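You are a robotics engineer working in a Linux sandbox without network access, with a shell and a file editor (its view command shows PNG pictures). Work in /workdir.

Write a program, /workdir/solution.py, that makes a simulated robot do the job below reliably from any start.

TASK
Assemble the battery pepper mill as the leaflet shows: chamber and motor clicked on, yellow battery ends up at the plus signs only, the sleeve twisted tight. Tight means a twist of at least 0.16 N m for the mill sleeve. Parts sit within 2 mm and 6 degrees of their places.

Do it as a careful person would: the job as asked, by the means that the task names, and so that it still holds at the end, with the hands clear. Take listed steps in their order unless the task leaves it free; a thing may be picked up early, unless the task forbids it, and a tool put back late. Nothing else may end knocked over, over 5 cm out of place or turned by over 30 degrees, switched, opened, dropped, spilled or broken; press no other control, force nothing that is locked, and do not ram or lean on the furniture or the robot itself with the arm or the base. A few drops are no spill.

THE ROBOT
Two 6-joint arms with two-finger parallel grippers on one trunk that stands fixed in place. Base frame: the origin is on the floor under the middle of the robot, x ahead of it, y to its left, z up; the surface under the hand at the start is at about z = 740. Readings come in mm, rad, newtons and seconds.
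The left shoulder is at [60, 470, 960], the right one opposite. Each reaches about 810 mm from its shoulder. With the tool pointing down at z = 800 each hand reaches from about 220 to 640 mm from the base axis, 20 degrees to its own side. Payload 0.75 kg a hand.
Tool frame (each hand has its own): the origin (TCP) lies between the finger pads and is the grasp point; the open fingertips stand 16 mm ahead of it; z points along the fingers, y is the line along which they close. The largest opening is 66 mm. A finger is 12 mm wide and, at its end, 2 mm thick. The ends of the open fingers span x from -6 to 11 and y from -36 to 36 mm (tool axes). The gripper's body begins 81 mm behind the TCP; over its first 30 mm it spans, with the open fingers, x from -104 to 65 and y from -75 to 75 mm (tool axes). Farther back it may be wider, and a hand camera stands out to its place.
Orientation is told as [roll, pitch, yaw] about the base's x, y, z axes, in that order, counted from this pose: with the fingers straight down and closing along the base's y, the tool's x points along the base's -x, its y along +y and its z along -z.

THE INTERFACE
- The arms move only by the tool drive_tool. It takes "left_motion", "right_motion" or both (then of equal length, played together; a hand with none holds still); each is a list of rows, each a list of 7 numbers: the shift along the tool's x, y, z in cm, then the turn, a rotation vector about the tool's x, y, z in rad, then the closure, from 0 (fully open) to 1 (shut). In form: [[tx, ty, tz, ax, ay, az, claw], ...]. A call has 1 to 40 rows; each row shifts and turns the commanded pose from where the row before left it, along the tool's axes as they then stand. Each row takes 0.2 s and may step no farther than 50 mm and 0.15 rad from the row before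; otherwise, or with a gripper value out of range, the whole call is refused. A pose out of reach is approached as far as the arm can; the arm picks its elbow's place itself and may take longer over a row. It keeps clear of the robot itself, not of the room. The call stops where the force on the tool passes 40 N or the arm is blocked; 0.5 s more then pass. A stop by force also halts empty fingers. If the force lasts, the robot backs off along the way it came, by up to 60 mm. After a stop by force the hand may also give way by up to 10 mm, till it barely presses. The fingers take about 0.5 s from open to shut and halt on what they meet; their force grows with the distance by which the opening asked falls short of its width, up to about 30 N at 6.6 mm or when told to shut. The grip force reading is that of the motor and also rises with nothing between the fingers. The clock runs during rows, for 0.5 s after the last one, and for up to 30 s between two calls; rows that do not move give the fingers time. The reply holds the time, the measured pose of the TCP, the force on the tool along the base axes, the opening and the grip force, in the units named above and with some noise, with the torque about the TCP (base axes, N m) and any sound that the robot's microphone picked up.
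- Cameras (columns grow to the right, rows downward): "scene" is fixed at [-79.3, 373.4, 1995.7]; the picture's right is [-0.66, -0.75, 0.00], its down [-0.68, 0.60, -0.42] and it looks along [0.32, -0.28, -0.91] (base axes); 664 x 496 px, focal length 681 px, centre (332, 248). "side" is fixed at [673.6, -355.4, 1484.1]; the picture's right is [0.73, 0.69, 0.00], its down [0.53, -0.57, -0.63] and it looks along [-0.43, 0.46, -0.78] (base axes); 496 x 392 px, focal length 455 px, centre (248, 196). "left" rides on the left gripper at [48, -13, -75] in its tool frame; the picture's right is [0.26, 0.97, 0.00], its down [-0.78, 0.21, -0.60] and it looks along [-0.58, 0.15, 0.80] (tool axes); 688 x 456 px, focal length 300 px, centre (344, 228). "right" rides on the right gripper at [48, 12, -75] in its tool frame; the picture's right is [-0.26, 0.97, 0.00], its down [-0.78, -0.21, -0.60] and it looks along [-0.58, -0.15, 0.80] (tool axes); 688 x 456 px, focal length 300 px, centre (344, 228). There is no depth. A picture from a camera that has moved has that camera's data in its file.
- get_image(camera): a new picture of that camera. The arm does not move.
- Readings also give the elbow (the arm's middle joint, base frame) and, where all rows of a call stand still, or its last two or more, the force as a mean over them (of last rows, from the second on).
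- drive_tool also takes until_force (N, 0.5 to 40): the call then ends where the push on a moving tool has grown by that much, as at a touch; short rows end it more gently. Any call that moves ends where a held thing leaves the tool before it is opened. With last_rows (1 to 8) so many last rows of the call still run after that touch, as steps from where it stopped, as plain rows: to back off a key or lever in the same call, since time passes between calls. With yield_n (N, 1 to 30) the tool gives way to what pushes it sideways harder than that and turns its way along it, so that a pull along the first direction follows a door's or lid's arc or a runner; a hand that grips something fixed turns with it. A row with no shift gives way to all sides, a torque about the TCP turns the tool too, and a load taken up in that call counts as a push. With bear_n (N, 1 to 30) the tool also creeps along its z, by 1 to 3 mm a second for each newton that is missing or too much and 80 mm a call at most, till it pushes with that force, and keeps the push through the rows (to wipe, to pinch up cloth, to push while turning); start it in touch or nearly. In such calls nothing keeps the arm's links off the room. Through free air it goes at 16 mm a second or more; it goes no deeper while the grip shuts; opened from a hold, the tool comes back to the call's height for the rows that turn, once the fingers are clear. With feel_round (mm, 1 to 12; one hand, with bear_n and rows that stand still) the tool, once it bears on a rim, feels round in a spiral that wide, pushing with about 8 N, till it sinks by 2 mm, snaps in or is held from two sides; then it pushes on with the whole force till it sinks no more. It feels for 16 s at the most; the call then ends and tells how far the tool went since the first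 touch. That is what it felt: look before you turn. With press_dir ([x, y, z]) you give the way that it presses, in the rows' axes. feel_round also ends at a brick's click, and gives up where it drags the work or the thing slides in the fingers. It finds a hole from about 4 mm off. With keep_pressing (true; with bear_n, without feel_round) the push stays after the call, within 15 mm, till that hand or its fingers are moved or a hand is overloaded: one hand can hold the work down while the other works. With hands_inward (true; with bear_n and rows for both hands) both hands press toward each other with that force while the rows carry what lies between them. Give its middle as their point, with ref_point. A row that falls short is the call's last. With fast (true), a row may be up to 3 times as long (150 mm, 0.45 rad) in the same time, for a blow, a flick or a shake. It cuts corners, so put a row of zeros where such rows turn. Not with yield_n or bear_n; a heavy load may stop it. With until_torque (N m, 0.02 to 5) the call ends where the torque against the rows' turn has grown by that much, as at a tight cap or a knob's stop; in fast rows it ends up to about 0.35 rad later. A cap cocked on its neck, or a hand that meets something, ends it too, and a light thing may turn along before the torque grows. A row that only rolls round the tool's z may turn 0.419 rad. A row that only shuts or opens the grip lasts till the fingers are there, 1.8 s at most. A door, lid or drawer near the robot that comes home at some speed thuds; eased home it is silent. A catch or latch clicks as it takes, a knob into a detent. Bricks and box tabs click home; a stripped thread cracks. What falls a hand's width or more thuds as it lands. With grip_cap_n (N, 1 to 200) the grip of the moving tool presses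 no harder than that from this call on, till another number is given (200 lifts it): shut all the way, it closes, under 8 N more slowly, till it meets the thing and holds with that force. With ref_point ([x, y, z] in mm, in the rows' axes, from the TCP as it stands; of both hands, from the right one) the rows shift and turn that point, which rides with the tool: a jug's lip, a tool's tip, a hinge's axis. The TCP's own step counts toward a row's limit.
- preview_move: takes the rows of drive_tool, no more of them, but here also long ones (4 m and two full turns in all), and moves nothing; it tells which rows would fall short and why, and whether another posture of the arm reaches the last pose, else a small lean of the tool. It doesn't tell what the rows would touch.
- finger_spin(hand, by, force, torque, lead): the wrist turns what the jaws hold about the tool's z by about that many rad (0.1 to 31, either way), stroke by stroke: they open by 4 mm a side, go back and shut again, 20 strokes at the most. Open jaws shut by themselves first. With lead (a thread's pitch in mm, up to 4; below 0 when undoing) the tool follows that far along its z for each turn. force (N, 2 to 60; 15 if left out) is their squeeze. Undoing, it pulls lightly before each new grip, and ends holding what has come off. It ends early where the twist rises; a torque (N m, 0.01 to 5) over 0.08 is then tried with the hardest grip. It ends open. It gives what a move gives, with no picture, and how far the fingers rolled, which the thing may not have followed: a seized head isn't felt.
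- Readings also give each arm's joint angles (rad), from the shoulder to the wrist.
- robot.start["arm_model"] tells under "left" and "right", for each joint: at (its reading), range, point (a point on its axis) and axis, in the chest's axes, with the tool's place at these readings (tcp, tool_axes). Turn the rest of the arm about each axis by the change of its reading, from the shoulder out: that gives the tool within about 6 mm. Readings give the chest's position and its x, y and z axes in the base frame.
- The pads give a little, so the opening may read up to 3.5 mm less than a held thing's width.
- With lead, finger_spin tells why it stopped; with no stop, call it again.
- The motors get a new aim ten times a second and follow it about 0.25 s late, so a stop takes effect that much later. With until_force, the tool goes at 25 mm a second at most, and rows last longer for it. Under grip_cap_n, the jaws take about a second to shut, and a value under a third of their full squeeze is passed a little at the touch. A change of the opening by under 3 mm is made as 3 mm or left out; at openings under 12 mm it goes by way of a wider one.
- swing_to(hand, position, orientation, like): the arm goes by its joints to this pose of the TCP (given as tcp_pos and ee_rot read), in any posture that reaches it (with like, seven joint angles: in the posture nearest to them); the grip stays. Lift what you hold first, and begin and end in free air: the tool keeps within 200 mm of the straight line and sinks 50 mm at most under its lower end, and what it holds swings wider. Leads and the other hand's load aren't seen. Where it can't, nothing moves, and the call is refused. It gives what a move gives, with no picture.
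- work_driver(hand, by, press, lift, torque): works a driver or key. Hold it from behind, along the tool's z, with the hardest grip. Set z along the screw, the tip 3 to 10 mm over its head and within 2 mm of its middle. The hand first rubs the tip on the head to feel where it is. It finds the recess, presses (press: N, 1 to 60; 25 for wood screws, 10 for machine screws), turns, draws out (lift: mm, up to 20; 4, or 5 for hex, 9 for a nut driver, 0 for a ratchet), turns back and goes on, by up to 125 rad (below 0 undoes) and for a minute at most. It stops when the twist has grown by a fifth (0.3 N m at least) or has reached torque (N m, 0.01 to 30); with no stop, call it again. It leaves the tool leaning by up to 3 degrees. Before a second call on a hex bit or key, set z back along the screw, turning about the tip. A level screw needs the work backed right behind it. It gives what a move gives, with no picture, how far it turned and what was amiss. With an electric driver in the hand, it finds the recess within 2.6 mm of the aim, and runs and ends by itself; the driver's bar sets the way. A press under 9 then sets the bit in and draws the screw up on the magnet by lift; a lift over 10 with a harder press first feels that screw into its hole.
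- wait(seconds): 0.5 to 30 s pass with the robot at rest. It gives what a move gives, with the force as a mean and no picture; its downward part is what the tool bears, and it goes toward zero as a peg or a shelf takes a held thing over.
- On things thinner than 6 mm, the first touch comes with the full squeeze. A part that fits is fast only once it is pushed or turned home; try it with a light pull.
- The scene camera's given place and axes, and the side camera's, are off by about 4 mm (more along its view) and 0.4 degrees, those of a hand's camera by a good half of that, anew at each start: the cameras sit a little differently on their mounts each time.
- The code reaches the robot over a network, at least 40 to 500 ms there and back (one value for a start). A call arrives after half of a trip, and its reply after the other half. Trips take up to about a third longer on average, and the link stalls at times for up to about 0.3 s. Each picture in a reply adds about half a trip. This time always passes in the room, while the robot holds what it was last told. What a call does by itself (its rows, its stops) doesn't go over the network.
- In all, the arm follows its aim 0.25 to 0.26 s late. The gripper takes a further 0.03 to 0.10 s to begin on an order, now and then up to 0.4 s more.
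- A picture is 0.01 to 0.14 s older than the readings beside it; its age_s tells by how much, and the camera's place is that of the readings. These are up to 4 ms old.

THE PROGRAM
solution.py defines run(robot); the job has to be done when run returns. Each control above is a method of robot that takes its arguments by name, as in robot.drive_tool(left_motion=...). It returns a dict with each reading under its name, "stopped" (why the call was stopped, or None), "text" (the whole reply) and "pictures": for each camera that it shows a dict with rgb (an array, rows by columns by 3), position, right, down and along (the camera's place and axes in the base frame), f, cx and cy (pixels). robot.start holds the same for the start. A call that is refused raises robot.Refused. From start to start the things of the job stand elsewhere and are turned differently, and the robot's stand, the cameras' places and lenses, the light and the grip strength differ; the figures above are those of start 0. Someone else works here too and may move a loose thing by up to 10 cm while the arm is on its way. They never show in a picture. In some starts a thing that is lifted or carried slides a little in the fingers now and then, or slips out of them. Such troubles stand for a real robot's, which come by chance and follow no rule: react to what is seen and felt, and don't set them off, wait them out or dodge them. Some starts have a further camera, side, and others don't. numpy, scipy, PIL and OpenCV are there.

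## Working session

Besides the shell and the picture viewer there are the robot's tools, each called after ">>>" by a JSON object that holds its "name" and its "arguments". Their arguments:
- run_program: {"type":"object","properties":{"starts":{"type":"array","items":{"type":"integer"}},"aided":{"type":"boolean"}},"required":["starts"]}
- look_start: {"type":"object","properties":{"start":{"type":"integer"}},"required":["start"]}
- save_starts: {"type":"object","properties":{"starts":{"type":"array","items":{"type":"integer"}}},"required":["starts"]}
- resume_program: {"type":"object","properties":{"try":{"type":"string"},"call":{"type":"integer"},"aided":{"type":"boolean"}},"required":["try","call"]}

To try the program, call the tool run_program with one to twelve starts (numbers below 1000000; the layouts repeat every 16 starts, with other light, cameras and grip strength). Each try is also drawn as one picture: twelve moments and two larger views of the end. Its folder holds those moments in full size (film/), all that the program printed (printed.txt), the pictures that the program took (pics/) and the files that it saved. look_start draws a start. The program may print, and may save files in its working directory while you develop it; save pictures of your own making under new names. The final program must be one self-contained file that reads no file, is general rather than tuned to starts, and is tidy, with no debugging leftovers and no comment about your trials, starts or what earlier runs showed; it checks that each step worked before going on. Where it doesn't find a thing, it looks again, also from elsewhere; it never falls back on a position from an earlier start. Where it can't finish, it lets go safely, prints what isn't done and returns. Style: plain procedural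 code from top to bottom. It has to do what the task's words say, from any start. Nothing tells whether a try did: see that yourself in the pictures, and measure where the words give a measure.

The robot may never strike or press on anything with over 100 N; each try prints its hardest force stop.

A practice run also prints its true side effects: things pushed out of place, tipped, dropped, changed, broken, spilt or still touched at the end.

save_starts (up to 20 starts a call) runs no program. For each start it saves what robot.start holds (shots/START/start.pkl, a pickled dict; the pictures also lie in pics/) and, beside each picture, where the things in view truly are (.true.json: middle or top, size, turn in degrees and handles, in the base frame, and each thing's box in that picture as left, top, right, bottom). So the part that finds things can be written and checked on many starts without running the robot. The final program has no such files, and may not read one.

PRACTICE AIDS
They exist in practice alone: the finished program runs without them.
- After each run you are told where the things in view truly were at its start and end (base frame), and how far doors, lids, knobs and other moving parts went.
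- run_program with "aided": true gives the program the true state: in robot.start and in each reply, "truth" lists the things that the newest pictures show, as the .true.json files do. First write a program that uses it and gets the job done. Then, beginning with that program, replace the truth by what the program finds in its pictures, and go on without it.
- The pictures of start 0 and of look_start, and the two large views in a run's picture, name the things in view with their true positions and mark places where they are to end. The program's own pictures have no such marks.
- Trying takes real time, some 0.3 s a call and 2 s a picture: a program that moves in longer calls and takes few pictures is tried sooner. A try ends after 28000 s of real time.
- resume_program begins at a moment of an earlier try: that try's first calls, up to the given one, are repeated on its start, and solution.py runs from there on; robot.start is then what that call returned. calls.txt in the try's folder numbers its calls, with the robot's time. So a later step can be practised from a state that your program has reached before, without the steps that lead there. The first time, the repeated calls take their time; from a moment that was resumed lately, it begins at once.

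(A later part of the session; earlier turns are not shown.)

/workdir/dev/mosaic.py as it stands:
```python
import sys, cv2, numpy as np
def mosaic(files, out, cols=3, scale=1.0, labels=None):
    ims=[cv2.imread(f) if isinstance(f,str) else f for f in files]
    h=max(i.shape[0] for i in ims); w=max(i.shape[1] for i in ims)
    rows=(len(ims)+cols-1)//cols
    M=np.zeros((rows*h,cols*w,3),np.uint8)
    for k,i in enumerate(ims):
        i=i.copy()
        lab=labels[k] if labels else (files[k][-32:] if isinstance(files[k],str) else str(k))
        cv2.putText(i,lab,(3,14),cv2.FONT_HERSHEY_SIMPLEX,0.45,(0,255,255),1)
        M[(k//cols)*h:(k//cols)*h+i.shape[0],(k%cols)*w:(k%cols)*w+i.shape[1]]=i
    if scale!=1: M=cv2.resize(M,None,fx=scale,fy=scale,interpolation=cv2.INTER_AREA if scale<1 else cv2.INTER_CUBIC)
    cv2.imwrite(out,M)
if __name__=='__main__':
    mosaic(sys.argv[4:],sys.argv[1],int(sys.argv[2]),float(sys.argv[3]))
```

```bash
cd /workdir; ls; ls dev dev/src; wc -l dev/src/*; cat dev/load.py; cat dev/sf.py; cat /tmp/c1.py /tmp/a1.py
```

```text
dev
pics
runs
shots
solution.py
start0
dev:
ba2.py
ba3.py
base0.py
base1.py
build.py
cal
d1.py
d2.py
e1.py
e10.py
e11.py
e12.py
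e2.py
e3.py
e4.py
e5.py
e6.py
e7.py
e8.py
e9.py
ed.py
extra6.txt
fitcal.py
full.py
g1.py
h.py
holds.py
hough.py
kin.py
lg.sh
lint.py
load.py
m1.png
m2.png
mosaic.py
p1.py
p2.py
p3.py
plot.py
recal.py
sf.py
sfm.py
sfm_004_start0_left.pkl
sfm_004_start0_right.pkl
sfm_004_start6_left.pkl
sfm_004_start6_right.pkl
sg.py
src
src_031
survey_design.py
tr.sh

dev/src:
a_head.py
b_kin.py
c_move.py
d_cam.py
d_shape.py
e_cal.py
f_fit.py
g_find.py
h_plan.py
i_look.py
j_grip.py
k_pick.py
l_place.py
m_twist.py
n_search.py
o_main.py
z_dev.py
    97 dev/src/a_head.py
    90 dev/src/b_kin.py
   135 dev/src/c_move.py
   109 dev/src/d_cam.py
   152 dev/src/d_shape.py
   148 dev/src/e_cal.py
   209 dev/src/f_fit.py
   268 dev/src/g_find.py
   177 dev/src/h_plan.py
    82 dev/src/i_look.py
   262 dev/src/j_grip.py
   298 dev/src/k_pick.py
   242 dev/src/l_place.py
   121 dev/src/m_twist.py
   122 dev/src/n_search.py
    98 dev/src/o_main.py
    62 dev/src/z_dev.py
  2672 total
import glob,sys,json
sys.path.insert(0,'dev')
for _f in sorted(glob.glob('dev/src/[a-z]_*.py')): exec(compile(open(_f).read(),_f,'exec'))
from mosaic import mosaic
print=builtins.print; LOUD=False
import os
class Lazy(Record):
    @property
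    def rgb(self):
        if '_rgb' not in vars(self): self._rgb=np.ascontiguousarray(cv2.imread(self.file)[...,::-1])
        return self._rgb
def pic_file(run,v):
    return pic_list(run)[v.index]
import functools
@functools.lru_cache(None)
def pic_list(run):
    return [f for f in sorted(glob.glob(run+'/pics/*.png'),key=lambda f:int(os.path.basename(f).split('_')[0])) if '/000_' not in f]
def views_from_pics(run,first=0,last=1e9):
    V=[]
    calls=[int(l.split()[0]) for l in open(run+'/calls.txt') if 'get_image' in l]
    for f,n in zip(pic_list(run),calls):
        h=f[:-4].split('_')[-1]
        if h not in HANDS or not first<n<=last: continue
        d=json.load(open(f[:-4]+'.json')); R=turn(turn_vector(np.array([d['right'],d['down'],d['along']]).T)); P=np.array(d['position'])
        place,axes=camera_mount(h); rot=R@axes.T; cal=ARM[h].calibration; set_calibration(h,np.zeros(30)); lo,hi=JOINT_LOW.copy(),JOINT_HIGH.copy(); JOINT_LOW[:]=-9; JOINT_HIGH[:]=9
        q=inverse(h,P-rot@place,rot); o=parked(OTHER[h]); JOINT_LOW[:]=lo; JOINT_HIGH[:]=hi; set_calibration(h,cal)
        v=Lazy(camera=h,file=f,f=d['f'],layers={},centre=np.array([d['cx'],d['cy']])-.5,given_pos=P,given_rot=R,reads={h:q,OTHER[h]:o},widths={h:66. for h in HANDS},n=n,index=len(V)); place_view(v); V.append(v)
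    return V
def load_views(f):
    a,V=undump(f); ARM.update(a); [set_calibration(h,np.r_[x.offset,np.zeros(18),x.mount]) for h,x in a.items() if not hasattr(x,'base')]; V=[v for v in V if v.camera in HANDS]
    for i,v in enumerate(V):
        v.layers={}; v.index=i
        if not hasattr(v,'rgb'): v.__class__=Lazy; v.file=pic_file(os.path.dirname(f),v); place_view(v)
        if not hasattr(v,'hands'): v.hands={v.camera:(v.tool_pos,v.tool_rot,v.width)}; v.reads={v.camera:v.read}; v.widths={v.camera:v.width}
    return V
def overlay(v,parts,focus=None,n=420,zoom=1.5,g=0.75,size=None):
    focus=focus or parts[0]; p,R=world_pose(focus,v); c,d=project(v,p+R[:,2]*focus.shape.height/2)
    r=(size or zoom*np.hypot(focus.shape.radius,focus.shape.height/2))/max(d,50)*v.f
    M=np.array([[2*r/n,0,c[0]-r],[0,2*r/n,c[1]-r]])
    im=cv2.warpAffine(v.rgb[...,::-1],M,(n,n),flags=cv2.INTER_CUBIC|cv2.WARP_INVERSE_MAP)
    im=np.clip((im/255.)**g*270,0,255).astype(np.uint8)
    for part in parts:
        p,R=world_pose(part,v); P,W,N=model_edges(part.shape,(v.pos-p)@R,max(d,50)/v.f*r/20)[:3]; P=P@R.T+p; Q=P+0.6*N@R.T
        k=~behind_grippers(v,Q)
        for o in parts: k&=~behind_part(o,v,Q)
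        for x in (project(v,P[k])[0]-c+r)*n/(2*r):
            if np.abs(x).max()<3000: cv2.circle(im,(int(x[0]*8),int(x[1]*8)),8,(255,255,0) if part is focus else (255,0,255),-1,cv2.LINE_AA,3)
    return im
RUNS={int(f.split('start')[-1])%16:f for f in glob.glob('runs/006_start*')+glob.glob('runs/009_start*')}
def load_survey(s):
    V=load_views(RUNS[s]+'/views.pkl')
    n,a,w=undump('dev/cal/%d.pkl'%s); ARM.update(a); vars(WORLD).update(w); [place_view(v) for v in V]
    for v in V: v.hands={v.camera:v.hands[v.camera]}
    return V
def truth(s):
    out={}
    for f in glob.glob('shots/%d/pics/*.true.json'%s):
        d=json.load(open(f)); d=d if isinstance(d,list) else d.get('things',d)
        for t in d:
            k=[k for k in ('foot','ring','shaft','chamber','motor','sleeve','leaflet') if t['name'].endswith(k) or t['name']==k+' unit'] or (['battery'] if t['name']=='battery' else [])
            m=t.get('centre')
            if k and all(norm(np.array(m)-x)>2 for x in out.get(k[0],[])): out.setdefault(k[0],[]).append(np.array(m,float))
    return out
SHAPES={s.name:s for s in (FOOT,RING,SHAFT,CHAMBER,MOTOR,BATTERY,SLEEVE)}

def true_things(s):
    out=[]
    for f in glob.glob('shots/%d/pics/*.true.json'%s):
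        for t in json.load(open(f))['things']:
            if 'centre' in t and all(t['name']!=o['name'] or norm(np.array(t['centre'])-o['centre'])>2 for o in out): out.append(t)
    return out
NAMES={'mill foot':FOOT,'burr ring':RING,'burr shaft':SHAFT,'pepper chamber':CHAMBER,'motor unit':MOTOR,'battery':BATTERY,'mill sleeve':SLEEVE}
def true_parts(s):
    out=[]
    for t in true_things(s):
        if t['name'] in NAMES:
            sh=NAMES[t['name']]; ax=heading(np.radians(t['yaw']+90),np.radians(90-t['tilt']))
            out.append(new_part(sh,np.array(t['centre'])-ax*sh.height/2,upright_to(ax))); out[-1].true=np.array(t['centre']); out[-1].t=t
    return out
def load_ck(f):
    n,a,w=undump(f); ARM.update(a); vars(WORLD).update(w); vars(WORLD).setdefault('clutter',[]); WORLD.reply={'t':0}
# show fits: run index[:viewpos] ...
exec(open('dev/load.py').read())
run=glob.glob('runs/%s*'%sys.argv[1])[0]; V=load_views(run+'/views.pkl'); F=undump(run+'/fits.pkl'); ims=[]; labs=[]
if len(sys.argv)==2:
    for i,(P,vs) in enumerate(F): print(i,P[0].shape.name,len(P),round(float(P[0].score),2),vs,end=' | ')
    sys.exit()
import os
for a in sys.argv[2:]:
    P,vs=F[int(a.split(':')[0])]
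    for k in ([vs[int(a.split(':')[1])]] if ':' in a else vs):
        ims.append(overlay(V[k],P,n=int(os.environ.get('N',370)),zoom=float(os.environ.get('Z',1.6)))); labs.append('%s v%d %s'%(a,k,V[k].camera))
mosaic(ims,'dev/m1.png',min(len(ims),int(os.environ.get('C',3))),labels=labs)
exec(open('dev/load.py').read())
run='runs/041_start215'
V=load_views(run+'/views.pkl'); load_ck(run+'/ck_8.pkl')
vs=[v for v in V if 411<v.n<=418]
for v in vs: place_view(v)
ch=[p for p in WORLD.parts if p.shape is CHAMBER][0]
LOUD=1
settle(WORLD.mill+[ch]); print(WORLD.mill[0].pos, WORLD.floor[cells(WORLD.mill[0].pos)])
fit_groups([(WORLD.mill+[ch],ON_TABLE*2)],vs,WORLD.parts)
ims=[overlay(v,WORLD.mill+[ch],focus=WORLD.mill[0],size=45,n=600) for v in vs]
fit_groups([([WORLD.mill[0]],np.array([2,2,2,.03,.03,.001]))],vs,WORLD.parts)
print(WORLD.mill[0].pos, ch.pos)
ims+=[overlay(v,WORLD.mill+[ch],focus=WORLD.mill[0],size=45,n=600) for v in vs]
mosaic(ims,'dev/m1.png',2)
import cv2,sys,numpy as np
run=sys.argv[1]; names=sys.argv[2:]
ims=[]
for n in names:
    im=cv2.imread(f'{run}/pics/{n}.png') if not n.endswith('.png') else cv2.imread(f'{run}/{n}')
    im=cv2.resize(im,(516,342)); im=np.clip((im/255.)**.75*265,0,255).astype(np.uint8); cv2.putText(im,n,(5,20),0,.6,(0,255,255),2); ims.append(im)
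while len(ims)%3: ims.append(ims[0]*0)
cv2.imwrite('dev/m1.png',np.vstack([np.hstack(ims[i:i+3]) for i in range(0,len(ims),3)]))
```

```bash
cd /workdir; cat dev/src/k_*; cat dev/src/n_*; cat dev/src/o_*
```

```text
# ---------------------------------------------------------------- measuring parts

SURE = 0.28
# How far a part may be off, as shifts and turns: in the tool's axes when held, else in those of the base.
IN_HAND = np.array([2.5, 0.5, 2.5, 0.025, 0.1, 0.025])
ON_TABLE = np.array([2.0, 2.0, 1.0, 0.01, 0.01, 0.001])
NEARBY = np.vstack([np.zeros(3), ring_points(14.0, 0.0, AZIMUTHS[::6])])


def others_than(*parts):
    return [part for part in WORLD.parts if part not in parts]


def loose_parts(shape):
    return [part for part in others_than(*WORLD.mill) if part.shape is shape]


def group_score(group):
    """How well the last fit laid the edges of some parts on those in the pictures, from 0 to 1."""
    support = sum(part.support for part in group)
    return sum(part.score * part.support for part in group) / support if support >= 25 else 0.0


def states(parts):
    return [(part, dict(vars(part))) for part in parts]


def recall(saved, rot=np.eye(3), shift=0.0):
    for part, state in saved:
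        vars(part).update(state, pos=rot @ state['pos'] + shift, rot=rot @ state['rot'])


def refit(groups, views, **options):
    """Fits groups of parts to pictures and tells whether they show each group; if not, nothing is moved."""
    before = states(part for group, _ in groups for part in group)
    if views:
        fit_groups(groups, views, WORLD.parts, **options)
        if all(group_score(group) > SURE for group, _ in groups):
            return True
    recall(before)
    return False


def best_fit(group, views, moves, spread):
    """Like refit, for a group that may have moved: it is tried after each move (a turn and a shift)."""
    before, best = states(group), (0.0, None)
    for i, (rot, shift) in enumerate(moves if views else ()):
        recall(before, rot, shift)
        for share, starts in ((1.0, 100), (0.8, 30)):
            fit_groups([(group, share * spread)], views, WORLD.parts, starts=starts)
        score, support = group_score(group), sum(part.support for part in group)
        merit = score * support ** 0.5 * (score > SURE) * (0.85 if i else 1)
        best = max(best, (merit, states(group)), key=lambda tried: tried[0])
        TRACE.append('%.2f' % group_score(group))  # DEV
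    recall(best[1] or before)
    print('DEV locate', group[-1].shape.name, len(group), len(views), *TRACE[:12], 'best %.2f' % group_score(group), (middle(group[0]) - middle(Record(**before[0][1]))).round(1), np.degrees(angle_between(group[0].rot[:, 2], before[0][1]['rot'][:, 2])).round(1)); TRACE.clear()  # DEV
    return best[1] is not None


def locate(group, views, shifts=NEARBY):
    return best_fit(group, views, [(np.eye(3), shift) for shift in shifts], ON_TABLE * [2.5, 2.5, 1, 1, 1, 1])


def colour_at(part, radius, heights, colour, views):
    """How like a colour (0 to 1) some rings round a part look, where the pictures show them."""
    rings, seen = ring_points(radius, np.array(heights)[:, None], AZIMUTHS).reshape(-1, 3), [np.zeros(5)]
    for view in views:
        pos, rot = world_pose(part, view)
        points = pos + rings @ rot.T
        seen.append(sample(layers(view)[colour], project(view, points)[0][None])[0, visible(view, points, WORLD.parts)])
    return np.concatenate(seen).mean() / 255


def polarity(battery, views):
    """Above 0 if a battery's yellow end is where its model has it, below 0 if it is the other end."""
    return sum(sign * (colour_at(battery, 7.5, heights, 'yellow', views) - colour_at(battery, 7.5, heights, 'green', views))
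               for heights, sign in (((39, 45), 1), ((5, 11), -1)))


def start_over(reason):
    """Breaks off a step, so that the table is looked over anew."""
    WORLD.in_doubt = True
    raise Trouble(reason)


def lose(part):
    WORLD.parts.remove(part)
    WORLD.decoys.append(part)
    start_over(f'the {part.shape.name} is not where it was taken to be')


def check_neighbours(hand, place):
    """Looks whether the loose parts that someone could have moved to a place still lie where they were."""
    views = []
    for part in others_than(*WORLD.mill):
        if not part.hand and part.shape is not BATTERY and norm(middle(part) - middle(place)) < 190:
            points = skin_points(part)
            shown = [view for view in views if visible(view, points, others_than(part)).mean() > 0.9]
            shown = shown or [view for view in [look_at(hand, points, [], [part], 160.0)] if view]
            if shown and not locate([part], shown, NEARBY[:1]):
                start_over(f'the {part.shape.name} seems to have been moved')
            views += [view for view in shown if view not in views]


def examine(hand, part):
    """Fits a loose part to close pictures, trying it upright and the other way round too. Gives the pictures."""
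    shape, views, others = part.shape, inspect(hand, part, 2), others_than(part)
    if not views:
        raise Trouble(f'the {hand} hand finds no place from which to see the {shape.name}')
    locate([part], views)
    twins = []
    for start in (part, flipped(part)):
        twins.append(new_part(shape, start.pos, start.rot))
        fit_part(twins[-1], views, 2.5, 0.1, others, starts=50)
        if abs(start.rot[2, 2]) > 0.9:
            axis = np.sign(start.rot[2, 2]) * UP
            centre = np.r_[middle(part)[:2], WORLD.floor[cells(middle(part))] + shape.height / 2]
            twins.append(new_part(shape, centre - axis * shape.height / 2, aligned(twins[-1].rot, UP, axis)))
            fit_groups([([twins[-1]], ON_TABLE * [1.3, 1.3, 1, 0.6, 0.6, 1])], views, others, starts=50)
    best = max(twins, key=lambda twin: twin.score * twin.support ** 0.5 * (1 + 0.1 * (twin.rot[2, 2] > 0.999)))
    print('DEV examine', shape.name, [(round(float(t.score), 2), int(t.support), round(float(np.degrees(np.arccos(t.rot[2, 2]))))) for t in twins], (middle(best) - middle(part)).round(1), middle(best).round(1))  # DEV
    if best.score < SURE:
        lose(part)
    part.pos, part.rot = best.pos, best.rot
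    print('DEV polarity', polarity(part, views)) if shape is BATTERY else 0  # DEV
    if (shape is RING and part.rot[2, 2] < -0.5) or (shape is BATTERY and polarity(part, views) < 0):
        part.pos, part.rot = flipped(part).pos, flipped(part).rot
    note_cradle(part)
    return views


def between_pads(part):
    """Whether the axis of a held part passes behind the fingertips."""
    points = part.pos + steps(0, part.shape.height, 1)[:, None] * part.rot[:, 2]
    return np.any((np.abs(points[:, 0] - PAD_MIDDLE) < 8) & (points[:, 2] < FINGERTIP))


def check_hold(hand):
    """Looks how the part lies in the hand: it may slide, or swing about the line between the pads."""
    part, view = ARM[hand].held, steady_look(hand)
    pinch, centre, axis = part.reach * UP, middle(part), part.rot[:, 2]
    swings = about(1, np.radians([0, 15, -15, 30, -30, 45, -45, 60, -60, 75, -75, 90, -90]))
    moves = [(rot, pinch + outward * UP - rot @ (pinch + slide * axis))
             for slide, outward in ((0, 0), (-10, 0), (10, 0), (0, 8)) for rot in swings]
    seen = holds(hand, part.shape) and best_fit([part], [view], moves, IN_HAND * [1.5, 1, 1.5, 1, 1, 1])
    part.slipping = not (seen and between_pads(part))
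    if part.slipping:
        raise Trouble(f'the {part.shape.name} is not held as it should be')
    if norm(middle(part) - centre) > 7 or angle_between(part.rot[:, 2], axis) > 0.15:
        raise Trouble(f'the {part.shape.name} has slid in the fingers')
    return view


# ---------------------------------------------------------------- picking up and setting down

def holds(hand, shape):
    return -6 < ARM[hand].width - WIDTH[shape] < 2.5


def centre_on(hand, pos, rot):
    """Brings the middle between the fingers onto that of this pose, so that both touch at once."""
    for _ in range(4):
        aside = pose_error(hand, pos, rot)[0] @ rot * [1, 1, 0]
        TRACE.append('c%.1f,%.1f' % tuple(aside[:2]))  # DEV
        if np.all(np.abs(aside) < [0.9, 0.45, 1]):
            break
        nudge(hand, np.zeros(3), 0.7 * rot @ aside, rot)
    print('DEV centre', *TRACE) if LOUD > 1 else 0; TRACE.clear()  # DEV


def grasp(hand, part, grip, like):
    """Advances the open fingers round a part and shuts them, gently at first."""
    rot = aligned(like, grip.rot[:, 2], part.rot[:, 2])
    pos = part.pos - rot @ grip.pos
    WORLD.in_doubt = bool(glide(hand, pos, rot, np.zeros(3), rot[:, 2]) > 3)
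    if not WORLD.in_doubt:
        centre_on(hand, pos, rot)
        set_opening(hand, 0.0, grip_cap_n=6)
        set_opening(hand, 0.0, grip_cap_n=200)
        pause()
        print('DEV closed', part.shape.name, ARM[hand].width, WORLD.reply[hand + '_gripper_force'])  # DEV
        if holds(hand, part.shape):
            return
    open_and_leave(hand, opening_for(part.shape), -stand_off(grip) * rot[:, 2])
    raise Trouble(f'the fingers did not get hold of the {part.shape.name}')


def open_and_leave(hand, width, shift):
    set_opening(hand, width)
    pause()
    shift_hand(hand, shift)


def pick(hand, part, grip, views):
    """Takes a part up from where it lies. If it does not stay put in the fingers, it is lowered back."""
    value, q = table_options(hand, grip, part, [part])
    set_opening(hand, opening_for(part.shape))
    best = choose(hand, value, q[1], f'take the {part.shape.name}')
    views, examined = views + [steady_look(hand)], middle(part)
    if not locate([part], views[-1:]) or norm(middle(part) - examined) > 5:
        raise Trouble(f'the {part.shape.name} is not seen where it lay a moment ago')
    fit_part(part, views, 1.5, 0.03, WORLD.parts)
    grasp(hand, part, grip, forward(hand, q[0, best])[1])
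    (origin, frame), lying = tool_pose(hand), states([part])
    pos, rot = (part.pos - origin) @ frame, frame.T @ part.rot
    along = (grip.reach * UP - pos) @ rot[:, 2]
    pinch, level = (pos + along * rot[:, 2]) * [1, 0, 1], unit(rot[:, 2] * [1, 0, 1])
    part.pos, part.rot, part.reach = pinch - along * level, aligned(rot, UP, level), grip.reach
    part.hand, ARM[hand].held = hand, part
    shift_hand(hand, 45 * UP)
    withdraw(hand)
    if not attempt(lambda: check_hold(hand)):
        if holds(hand, part.shape):
            glide(hand, origin, frame, np.zeros(3), -UP)
            let_go(hand, opening_for(part.shape), -stand_off(grip) * frame[:, 2])
            recall(lying)
        raise Trouble(f'the {part.shape.name} has to be taken anew')


def let_go(hand, width, shift):
    part = ARM[hand].held
    (part.pos, part.rot), part.hand, ARM[hand].held = world_pose(part), None, None
    open_and_leave(hand, width, shift)


def put_down(hand, place):
    """Sets the held part down on the table."""
    part = ARM[hand].held
    if not WORLD.troubles:
        check_neighbours(OTHER[hand], place)
    park(OTHER[hand])
    value, q = table_options(hand, part, place, [part])
    best = choose(hand, value, q[2], f'set the {part.shape.name} down')
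    check_hold(hand)
    rot = aligned(forward(hand, q[0, best])[1], part.rot[:, 2], place.rot[:, 2])
    if glide(hand, place.pos - rot @ part.pos - 2 * UP, rot, middle(part), -UP) > 7:
        WORLD.clutter.append(hull(skin_points(place)))
        start_over(f'something is in the way where the {part.shape.name} is to be set down')
    let_go(hand, opening_for(part.shape), -stand_off(part) * rot[:, 2])


def lower_blindly(hand):
    """Lowers a part that is held in an unknown way onto a free spot until it touches, and lets go."""
    part, rot = ARM[hand].held, tool_axes(AZIMUTHS, np.pi / 2, 0.0)
    park(OTHER[hand])
    for place in table_places(part, [hand]):
        pos = np.r_[middle(place)[:2], WORLD.floor[cells(middle(place))] + FINGERTIP + 3]
        value, q = ease(hand, pos, rot, [part.shape.height * UP])
        if value.any():
            value[value > 0] *= ramp(clearance(hand, q[0, value > 0], FULL_OPENING), -1, 9)
            glide(hand, pos, rot[choose(hand, value, q[1], f'lay the {part.shape.name} down')], np.zeros(3), -UP)
            let_go(hand, FULL_OPENING, 60 * UP)
            lose(part)
    raise Trouble(f'there is no room to lay the {part.shape.name} down')


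def detours(part, options, goal, least):
    """Moves on the table that open a way from a part to a goal: (value, hand, grip, place, the part to move)."""
    yield stopover_toward(part, options, goal) + (part,)
    for other in others_than(part, *WORLD.mill):
        if not part.hand and norm(middle(other) - middle(part)) < 200:
            freed = best_way(takes(part, [part, other]), options, goal, [part, other])[0]
            if freed > least:
                yield stopover(other, lambda place: freed * (norm(middle(place) - middle(part)) > 150)) + (other,)


def get_hold(part, options, goal):
    """Takes a part with a grip that brings it to a goal, and gives the hand.

    Where there is no good grip, it moves the part or one that is in the way instead, and gives None.
    """
    def plan():
        return best_way(takes(part, [part]), options, goal, [part])

    views = []
    if not part.hand:
        hand = plan()[1] or ('left' if part.pos[1] > 0 else 'right')
        park(OTHER[hand])
        views = examine(hand, part)
    value, hand, grip = plan()
    print('DEV plan', part.shape.name, round(value, 2), hand, grip and (round(np.degrees(np.arccos(-grip.rot[2, 2]))), grip.reach), WORLD.reply['t'])  # DEV
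    place, moved = None, part
    if value < 0.2:
        detour = max(detours(part, options, goal, 2 * value), key=lambda way: way[0])
        print('DEV detour', detour[0], detour[1], detour[3] and middle(detour[3]), detour[4].shape.name)  # DEV
        if detour[0] > (2 + 2 * WORLD.detours) * value:
            value, hand, grip, place, moved = detour
            WORLD.detours += 1
    if not hand:
        raise Trouble(f'there is no way to take the {part.shape.name} to its place')
    park(OTHER[hand])
    if not moved.hand:
        pick(hand, moved, grip, views if moved is part else examine(hand, moved))
    if place:
        put_down(hand, place)
    return None if place else hand


# ---------------------------------------------------------------- searching the table

WANTED = [SLEEVE, FOOT, MOTOR, BATTERY, BATTERY, BATTERY, BATTERY, RING, CHAMBER, SHAFT]


def missing():
    """The shapes of the parts whose places are not known, the most telling ones first."""
    shapes = list(WANTED)
    for part in WORLD.parts:
        shapes.remove(part.shape)
    return shapes


def survey():
    """Pictures of the table from both hands. Each further survey is taken from somewhat other places."""
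    rng, views = np.random.default_rng(WORLD.surveys), []
    scatter = np.array([25, 25, 0, 10, 3, 10]) * (WORLD.surveys > 0)
    WORLD.surveys += 1
    for hand in HANDS:
        park(OTHER[hand])
        if not ARM[hand].held:
            set_opening(hand, FULL_OPENING)
        for pose in rng.normal(SURVEY, scatter):
            for rise in (0, 40, 80, 120):
                q = mirrored_posture(hand, pose + [0, 0, rise, 0, 0, 0])
                path = leeway(q) > 0.02 and clearance(hand, q, load=ARM[hand].held)[0] > 25 and plan_path(hand, q)
                if path:
                    take_path(hand, path)
                    views.append(steady_look(hand))
                    break
        park(hand)
    return views


def mill_views(views):
    return best_views(WORLD.mill[-1], views, others_than(*WORLD.mill), 5)


def may_be_on_mill(shape):
    return WORLD.mill and [shape] == ORDER[len(WORLD.mill):][:1] and (shape is not BATTERY or WORLD.wells)


def find_mill(views, volume):
    """Fits the mill to a survey: where it was, or else wherever something as red as its foot stands.

    It is also tried with its next part on it, if that is missing. A mill that is not found and has nothing
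    clicked on it yet is looked for as single parts.
    """
    foot, before, best = WORLD.mill[0], states(WORLD.mill), (SURE, None)
    spots = [guess.pos for guess in colour_guesses(FOOT, volume, 8) if abs(guess.rot[2, 2]) > 0.9]
    shifts = [np.zeros(3)] + [(spot - foot.pos) * [1, 1, 0] for spot in spots]
    for shift, with_next in itertools.product(shifts, {False, any(map(may_be_on_mill, missing()))}):
        recall(before, shift=shift)
        group = WORLD.mill + ([next_seat()] if with_next else [])
        if locate(group, mill_views(views), NEARBY[:1]):
            best = max(best, (group_score(group), states(WORLD.mill)), key=lambda tried: tried[0])
    recall(best[1] or before)
    if not best[1]:
        if on_mill(CHAMBER):
            raise Trouble('the mill is not to be seen standing on the table')
        WORLD.parts, WORLD.mill = others_than(*WORLD.mill), []


def find_part(shape, views, volume):
    """A missing part: on the mill if it is the next one and is seen there, else the best match on the table."""
    if may_be_on_mill(shape):
        part = next_seat()
        if seen_on_mill(part, mill_views(views)) and part.score > SURE + 0.05:
            part.checks = MOST_CHECKS
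            return part
    found = candidates(shape, volume, views, WORLD.parts)
    for part in found:
        part.worth -= 0.15 * sum(decoy.shape is shape and norm(middle(decoy) - middle(part)) < 12
                                 for decoy in WORLD.decoys)
    print('DEV found', shape.name, [(middle(p).round().tolist(), round(float(p.worth), 2)) for p in found[:2]])  # DEV
    return max((part for part in found if part.worth > 0.33), key=lambda part: part.worth, default=None)


def search():
    """Looks over the table, checks that the known parts are in their places, and finds the others."""
    views = survey()
    if not WORLD.calibrated:
        if not calibrate(views):
            for hand in HANDS:
                set_calibration(hand, np.zeros(30))
            raise Trouble('the pictures do not agree well enough to calibrate the arms')
        WORLD.calibrated = True
        find_stands(views)
        find_edge(views)
    find_boards(views)
    find_parts(views)
    find_clutter(views)
    WORLD.in_doubt = bool(missing()) and WORLD.surveys < 2
    if missing():
        raise Trouble('not to be seen: ' + ', '.join(shape.name for shape in missing()))


def find_parts(views):
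    fine, coarse = (colour_volume(views, AREA_LOW, AREA_HIGH, voxel) for voxel in (3.5, 7))

    def account_for(part):
        take_out(fine, part)
        take_out(coarse, part)
        note_cradle(part)

    for part in others_than(*WORLD.mill):
        if not part.hand:
            if locate([part], best_views(part, views, others_than(part), 5), NEARBY[:1]) and part.score > SURE + 0.05:
                account_for(part)
            else:
                WORLD.parts.remove(part)
    if WORLD.mill:
        find_mill(views, coarse)
    for part in WORLD.mill:
        account_for(part)
    for shape in missing():
        part = find_part(shape, views, coarse if shape in (FOOT, MOTOR, SLEEVE) else fine)
        if part:
            WORLD.parts.append(part)
            account_for(part)


# ---------------------------------------------------------------- the job

MOST_STEPS, MOST_TROUBLES = 80, 10


def left_to_do():
    todo = [f'put on the {shape.name}' for shape in ORDER[max(len(WORLD.mill), 1):]]
    return todo + ['twist the sleeve tight'] * (not WORLD.tight) + ['click the motor on again'] * WORLD.motor_loose


def next_step():
    unchecked, to_fit = [part for part in WORLD.parts if part.checks], ORDER[len(WORLD.mill):]
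    held = [arm.held for arm in ARM.values() if arm.held]
    aslant = [part for part in WORLD.parts if may_roll(part) and part.shape not in to_fit[:1]]
    if any(part.slipping for part in held):
        set_down_all()
    elif WORLD.in_doubt or (to_fit and to_fit[0] in missing()):
        search()
    elif any(part.shape not in to_fit[:1] or WORLD.troubles % 4 == 3 for part in held):
        set_down_all()
    elif aslant and not held and WORLD.securings < 3:
        secure(aslant[WORLD.securings % len(aslant)])
    elif not WORLD.mill:
        set_up_foot()
    elif unchecked:
        check_seat(unchecked[0])
    elif on_mill(MOTOR) and not WORLD.wells:
        read_labels()
    elif to_fit:
        add_part()
    else:
        tighten()


def clear_hands():
    """Gets both hands into free air. A part that has left the fingers counts as lost."""
    for hand in (HOLDER, TURNER):
        arm = ARM[hand]
        pause()
        if arm.held and not holds(hand, arm.held.shape):
            WORLD.parts.remove(arm.held)
            arm.held, WORLD.in_doubt = None, True
        if not arm.held and arm.claw == 1:
            drive(hand, [arm.read - SAG])
            set_opening(hand, min(arm.width + 24, FULL_OPENING))
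        withdraw(hand)
        if arm.adrift:
            park(hand)
            anchor(hand)


def set_down_all():
    for hand in HANDS:
        place = ARM[hand].held and stopover(ARM[hand].held, lambda place: 1.0)[3]
        if place and not attempt(lambda: put_down(hand, place)):
            clear_hands()
        if ARM[hand].held:
            lower_blindly(hand)


def attempt(action):
    """Carries out an action and tells whether it worked; if not, it prints why."""
    try:
        action()
        return True
    except (Trouble, WORLD.robot.Refused, ValueError) as trouble:
        print(traceback.format_exc()) if not isinstance(trouble, Trouble) else 0; TRACE.clear()  # DEV
        print(f'{WORLD.reply["t"]:.0f} s: {trouble}')
        return False


def run(robot):
    start_arms(robot)
    WORLD.parts, WORLD.mill, WORLD.wells, WORLD.decoys = [], [], [], []
    WORLD.stands, WORLD.clutter, WORLD.posts = [], [], []
    WORLD.surveys = WORLD.securings = WORLD.detours = WORLD.twists = WORLD.troubles = 0
    WORLD.calibrated, WORLD.in_doubt, WORLD.tight, WORLD.motor_loose = False, True, False, False
    WORLD.floor = np.full(grid_points(AREA_LOW, AREA_HIGH, CELL, [TABLE]).shape[:2], TABLE)
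    WORLD.edge, WORLD.rng = AREA_LOW[0], np.random.default_rng(0)
    work()


def work():
    for _ in range(MOST_STEPS):
        todo = left_to_do()
        if not todo or WORLD.troubles > MOST_TROUBLES:
            break
        if not attempt(next_step):
            WORLD.troubles += 1
            attempt(clear_hands)
        if len(left_to_do()) < len(todo):
            WORLD.troubles = WORLD.detours = 0
        step_done()  # DEV
    for action in (set_down_all, clear_hands, lambda: park(HOLDER), lambda: park(TURNER)):
        attempt(action)
    print('Not done: ' + ', '.join(left_to_do()) if left_to_do() else 'The mill is assembled and twisted tight.')
```

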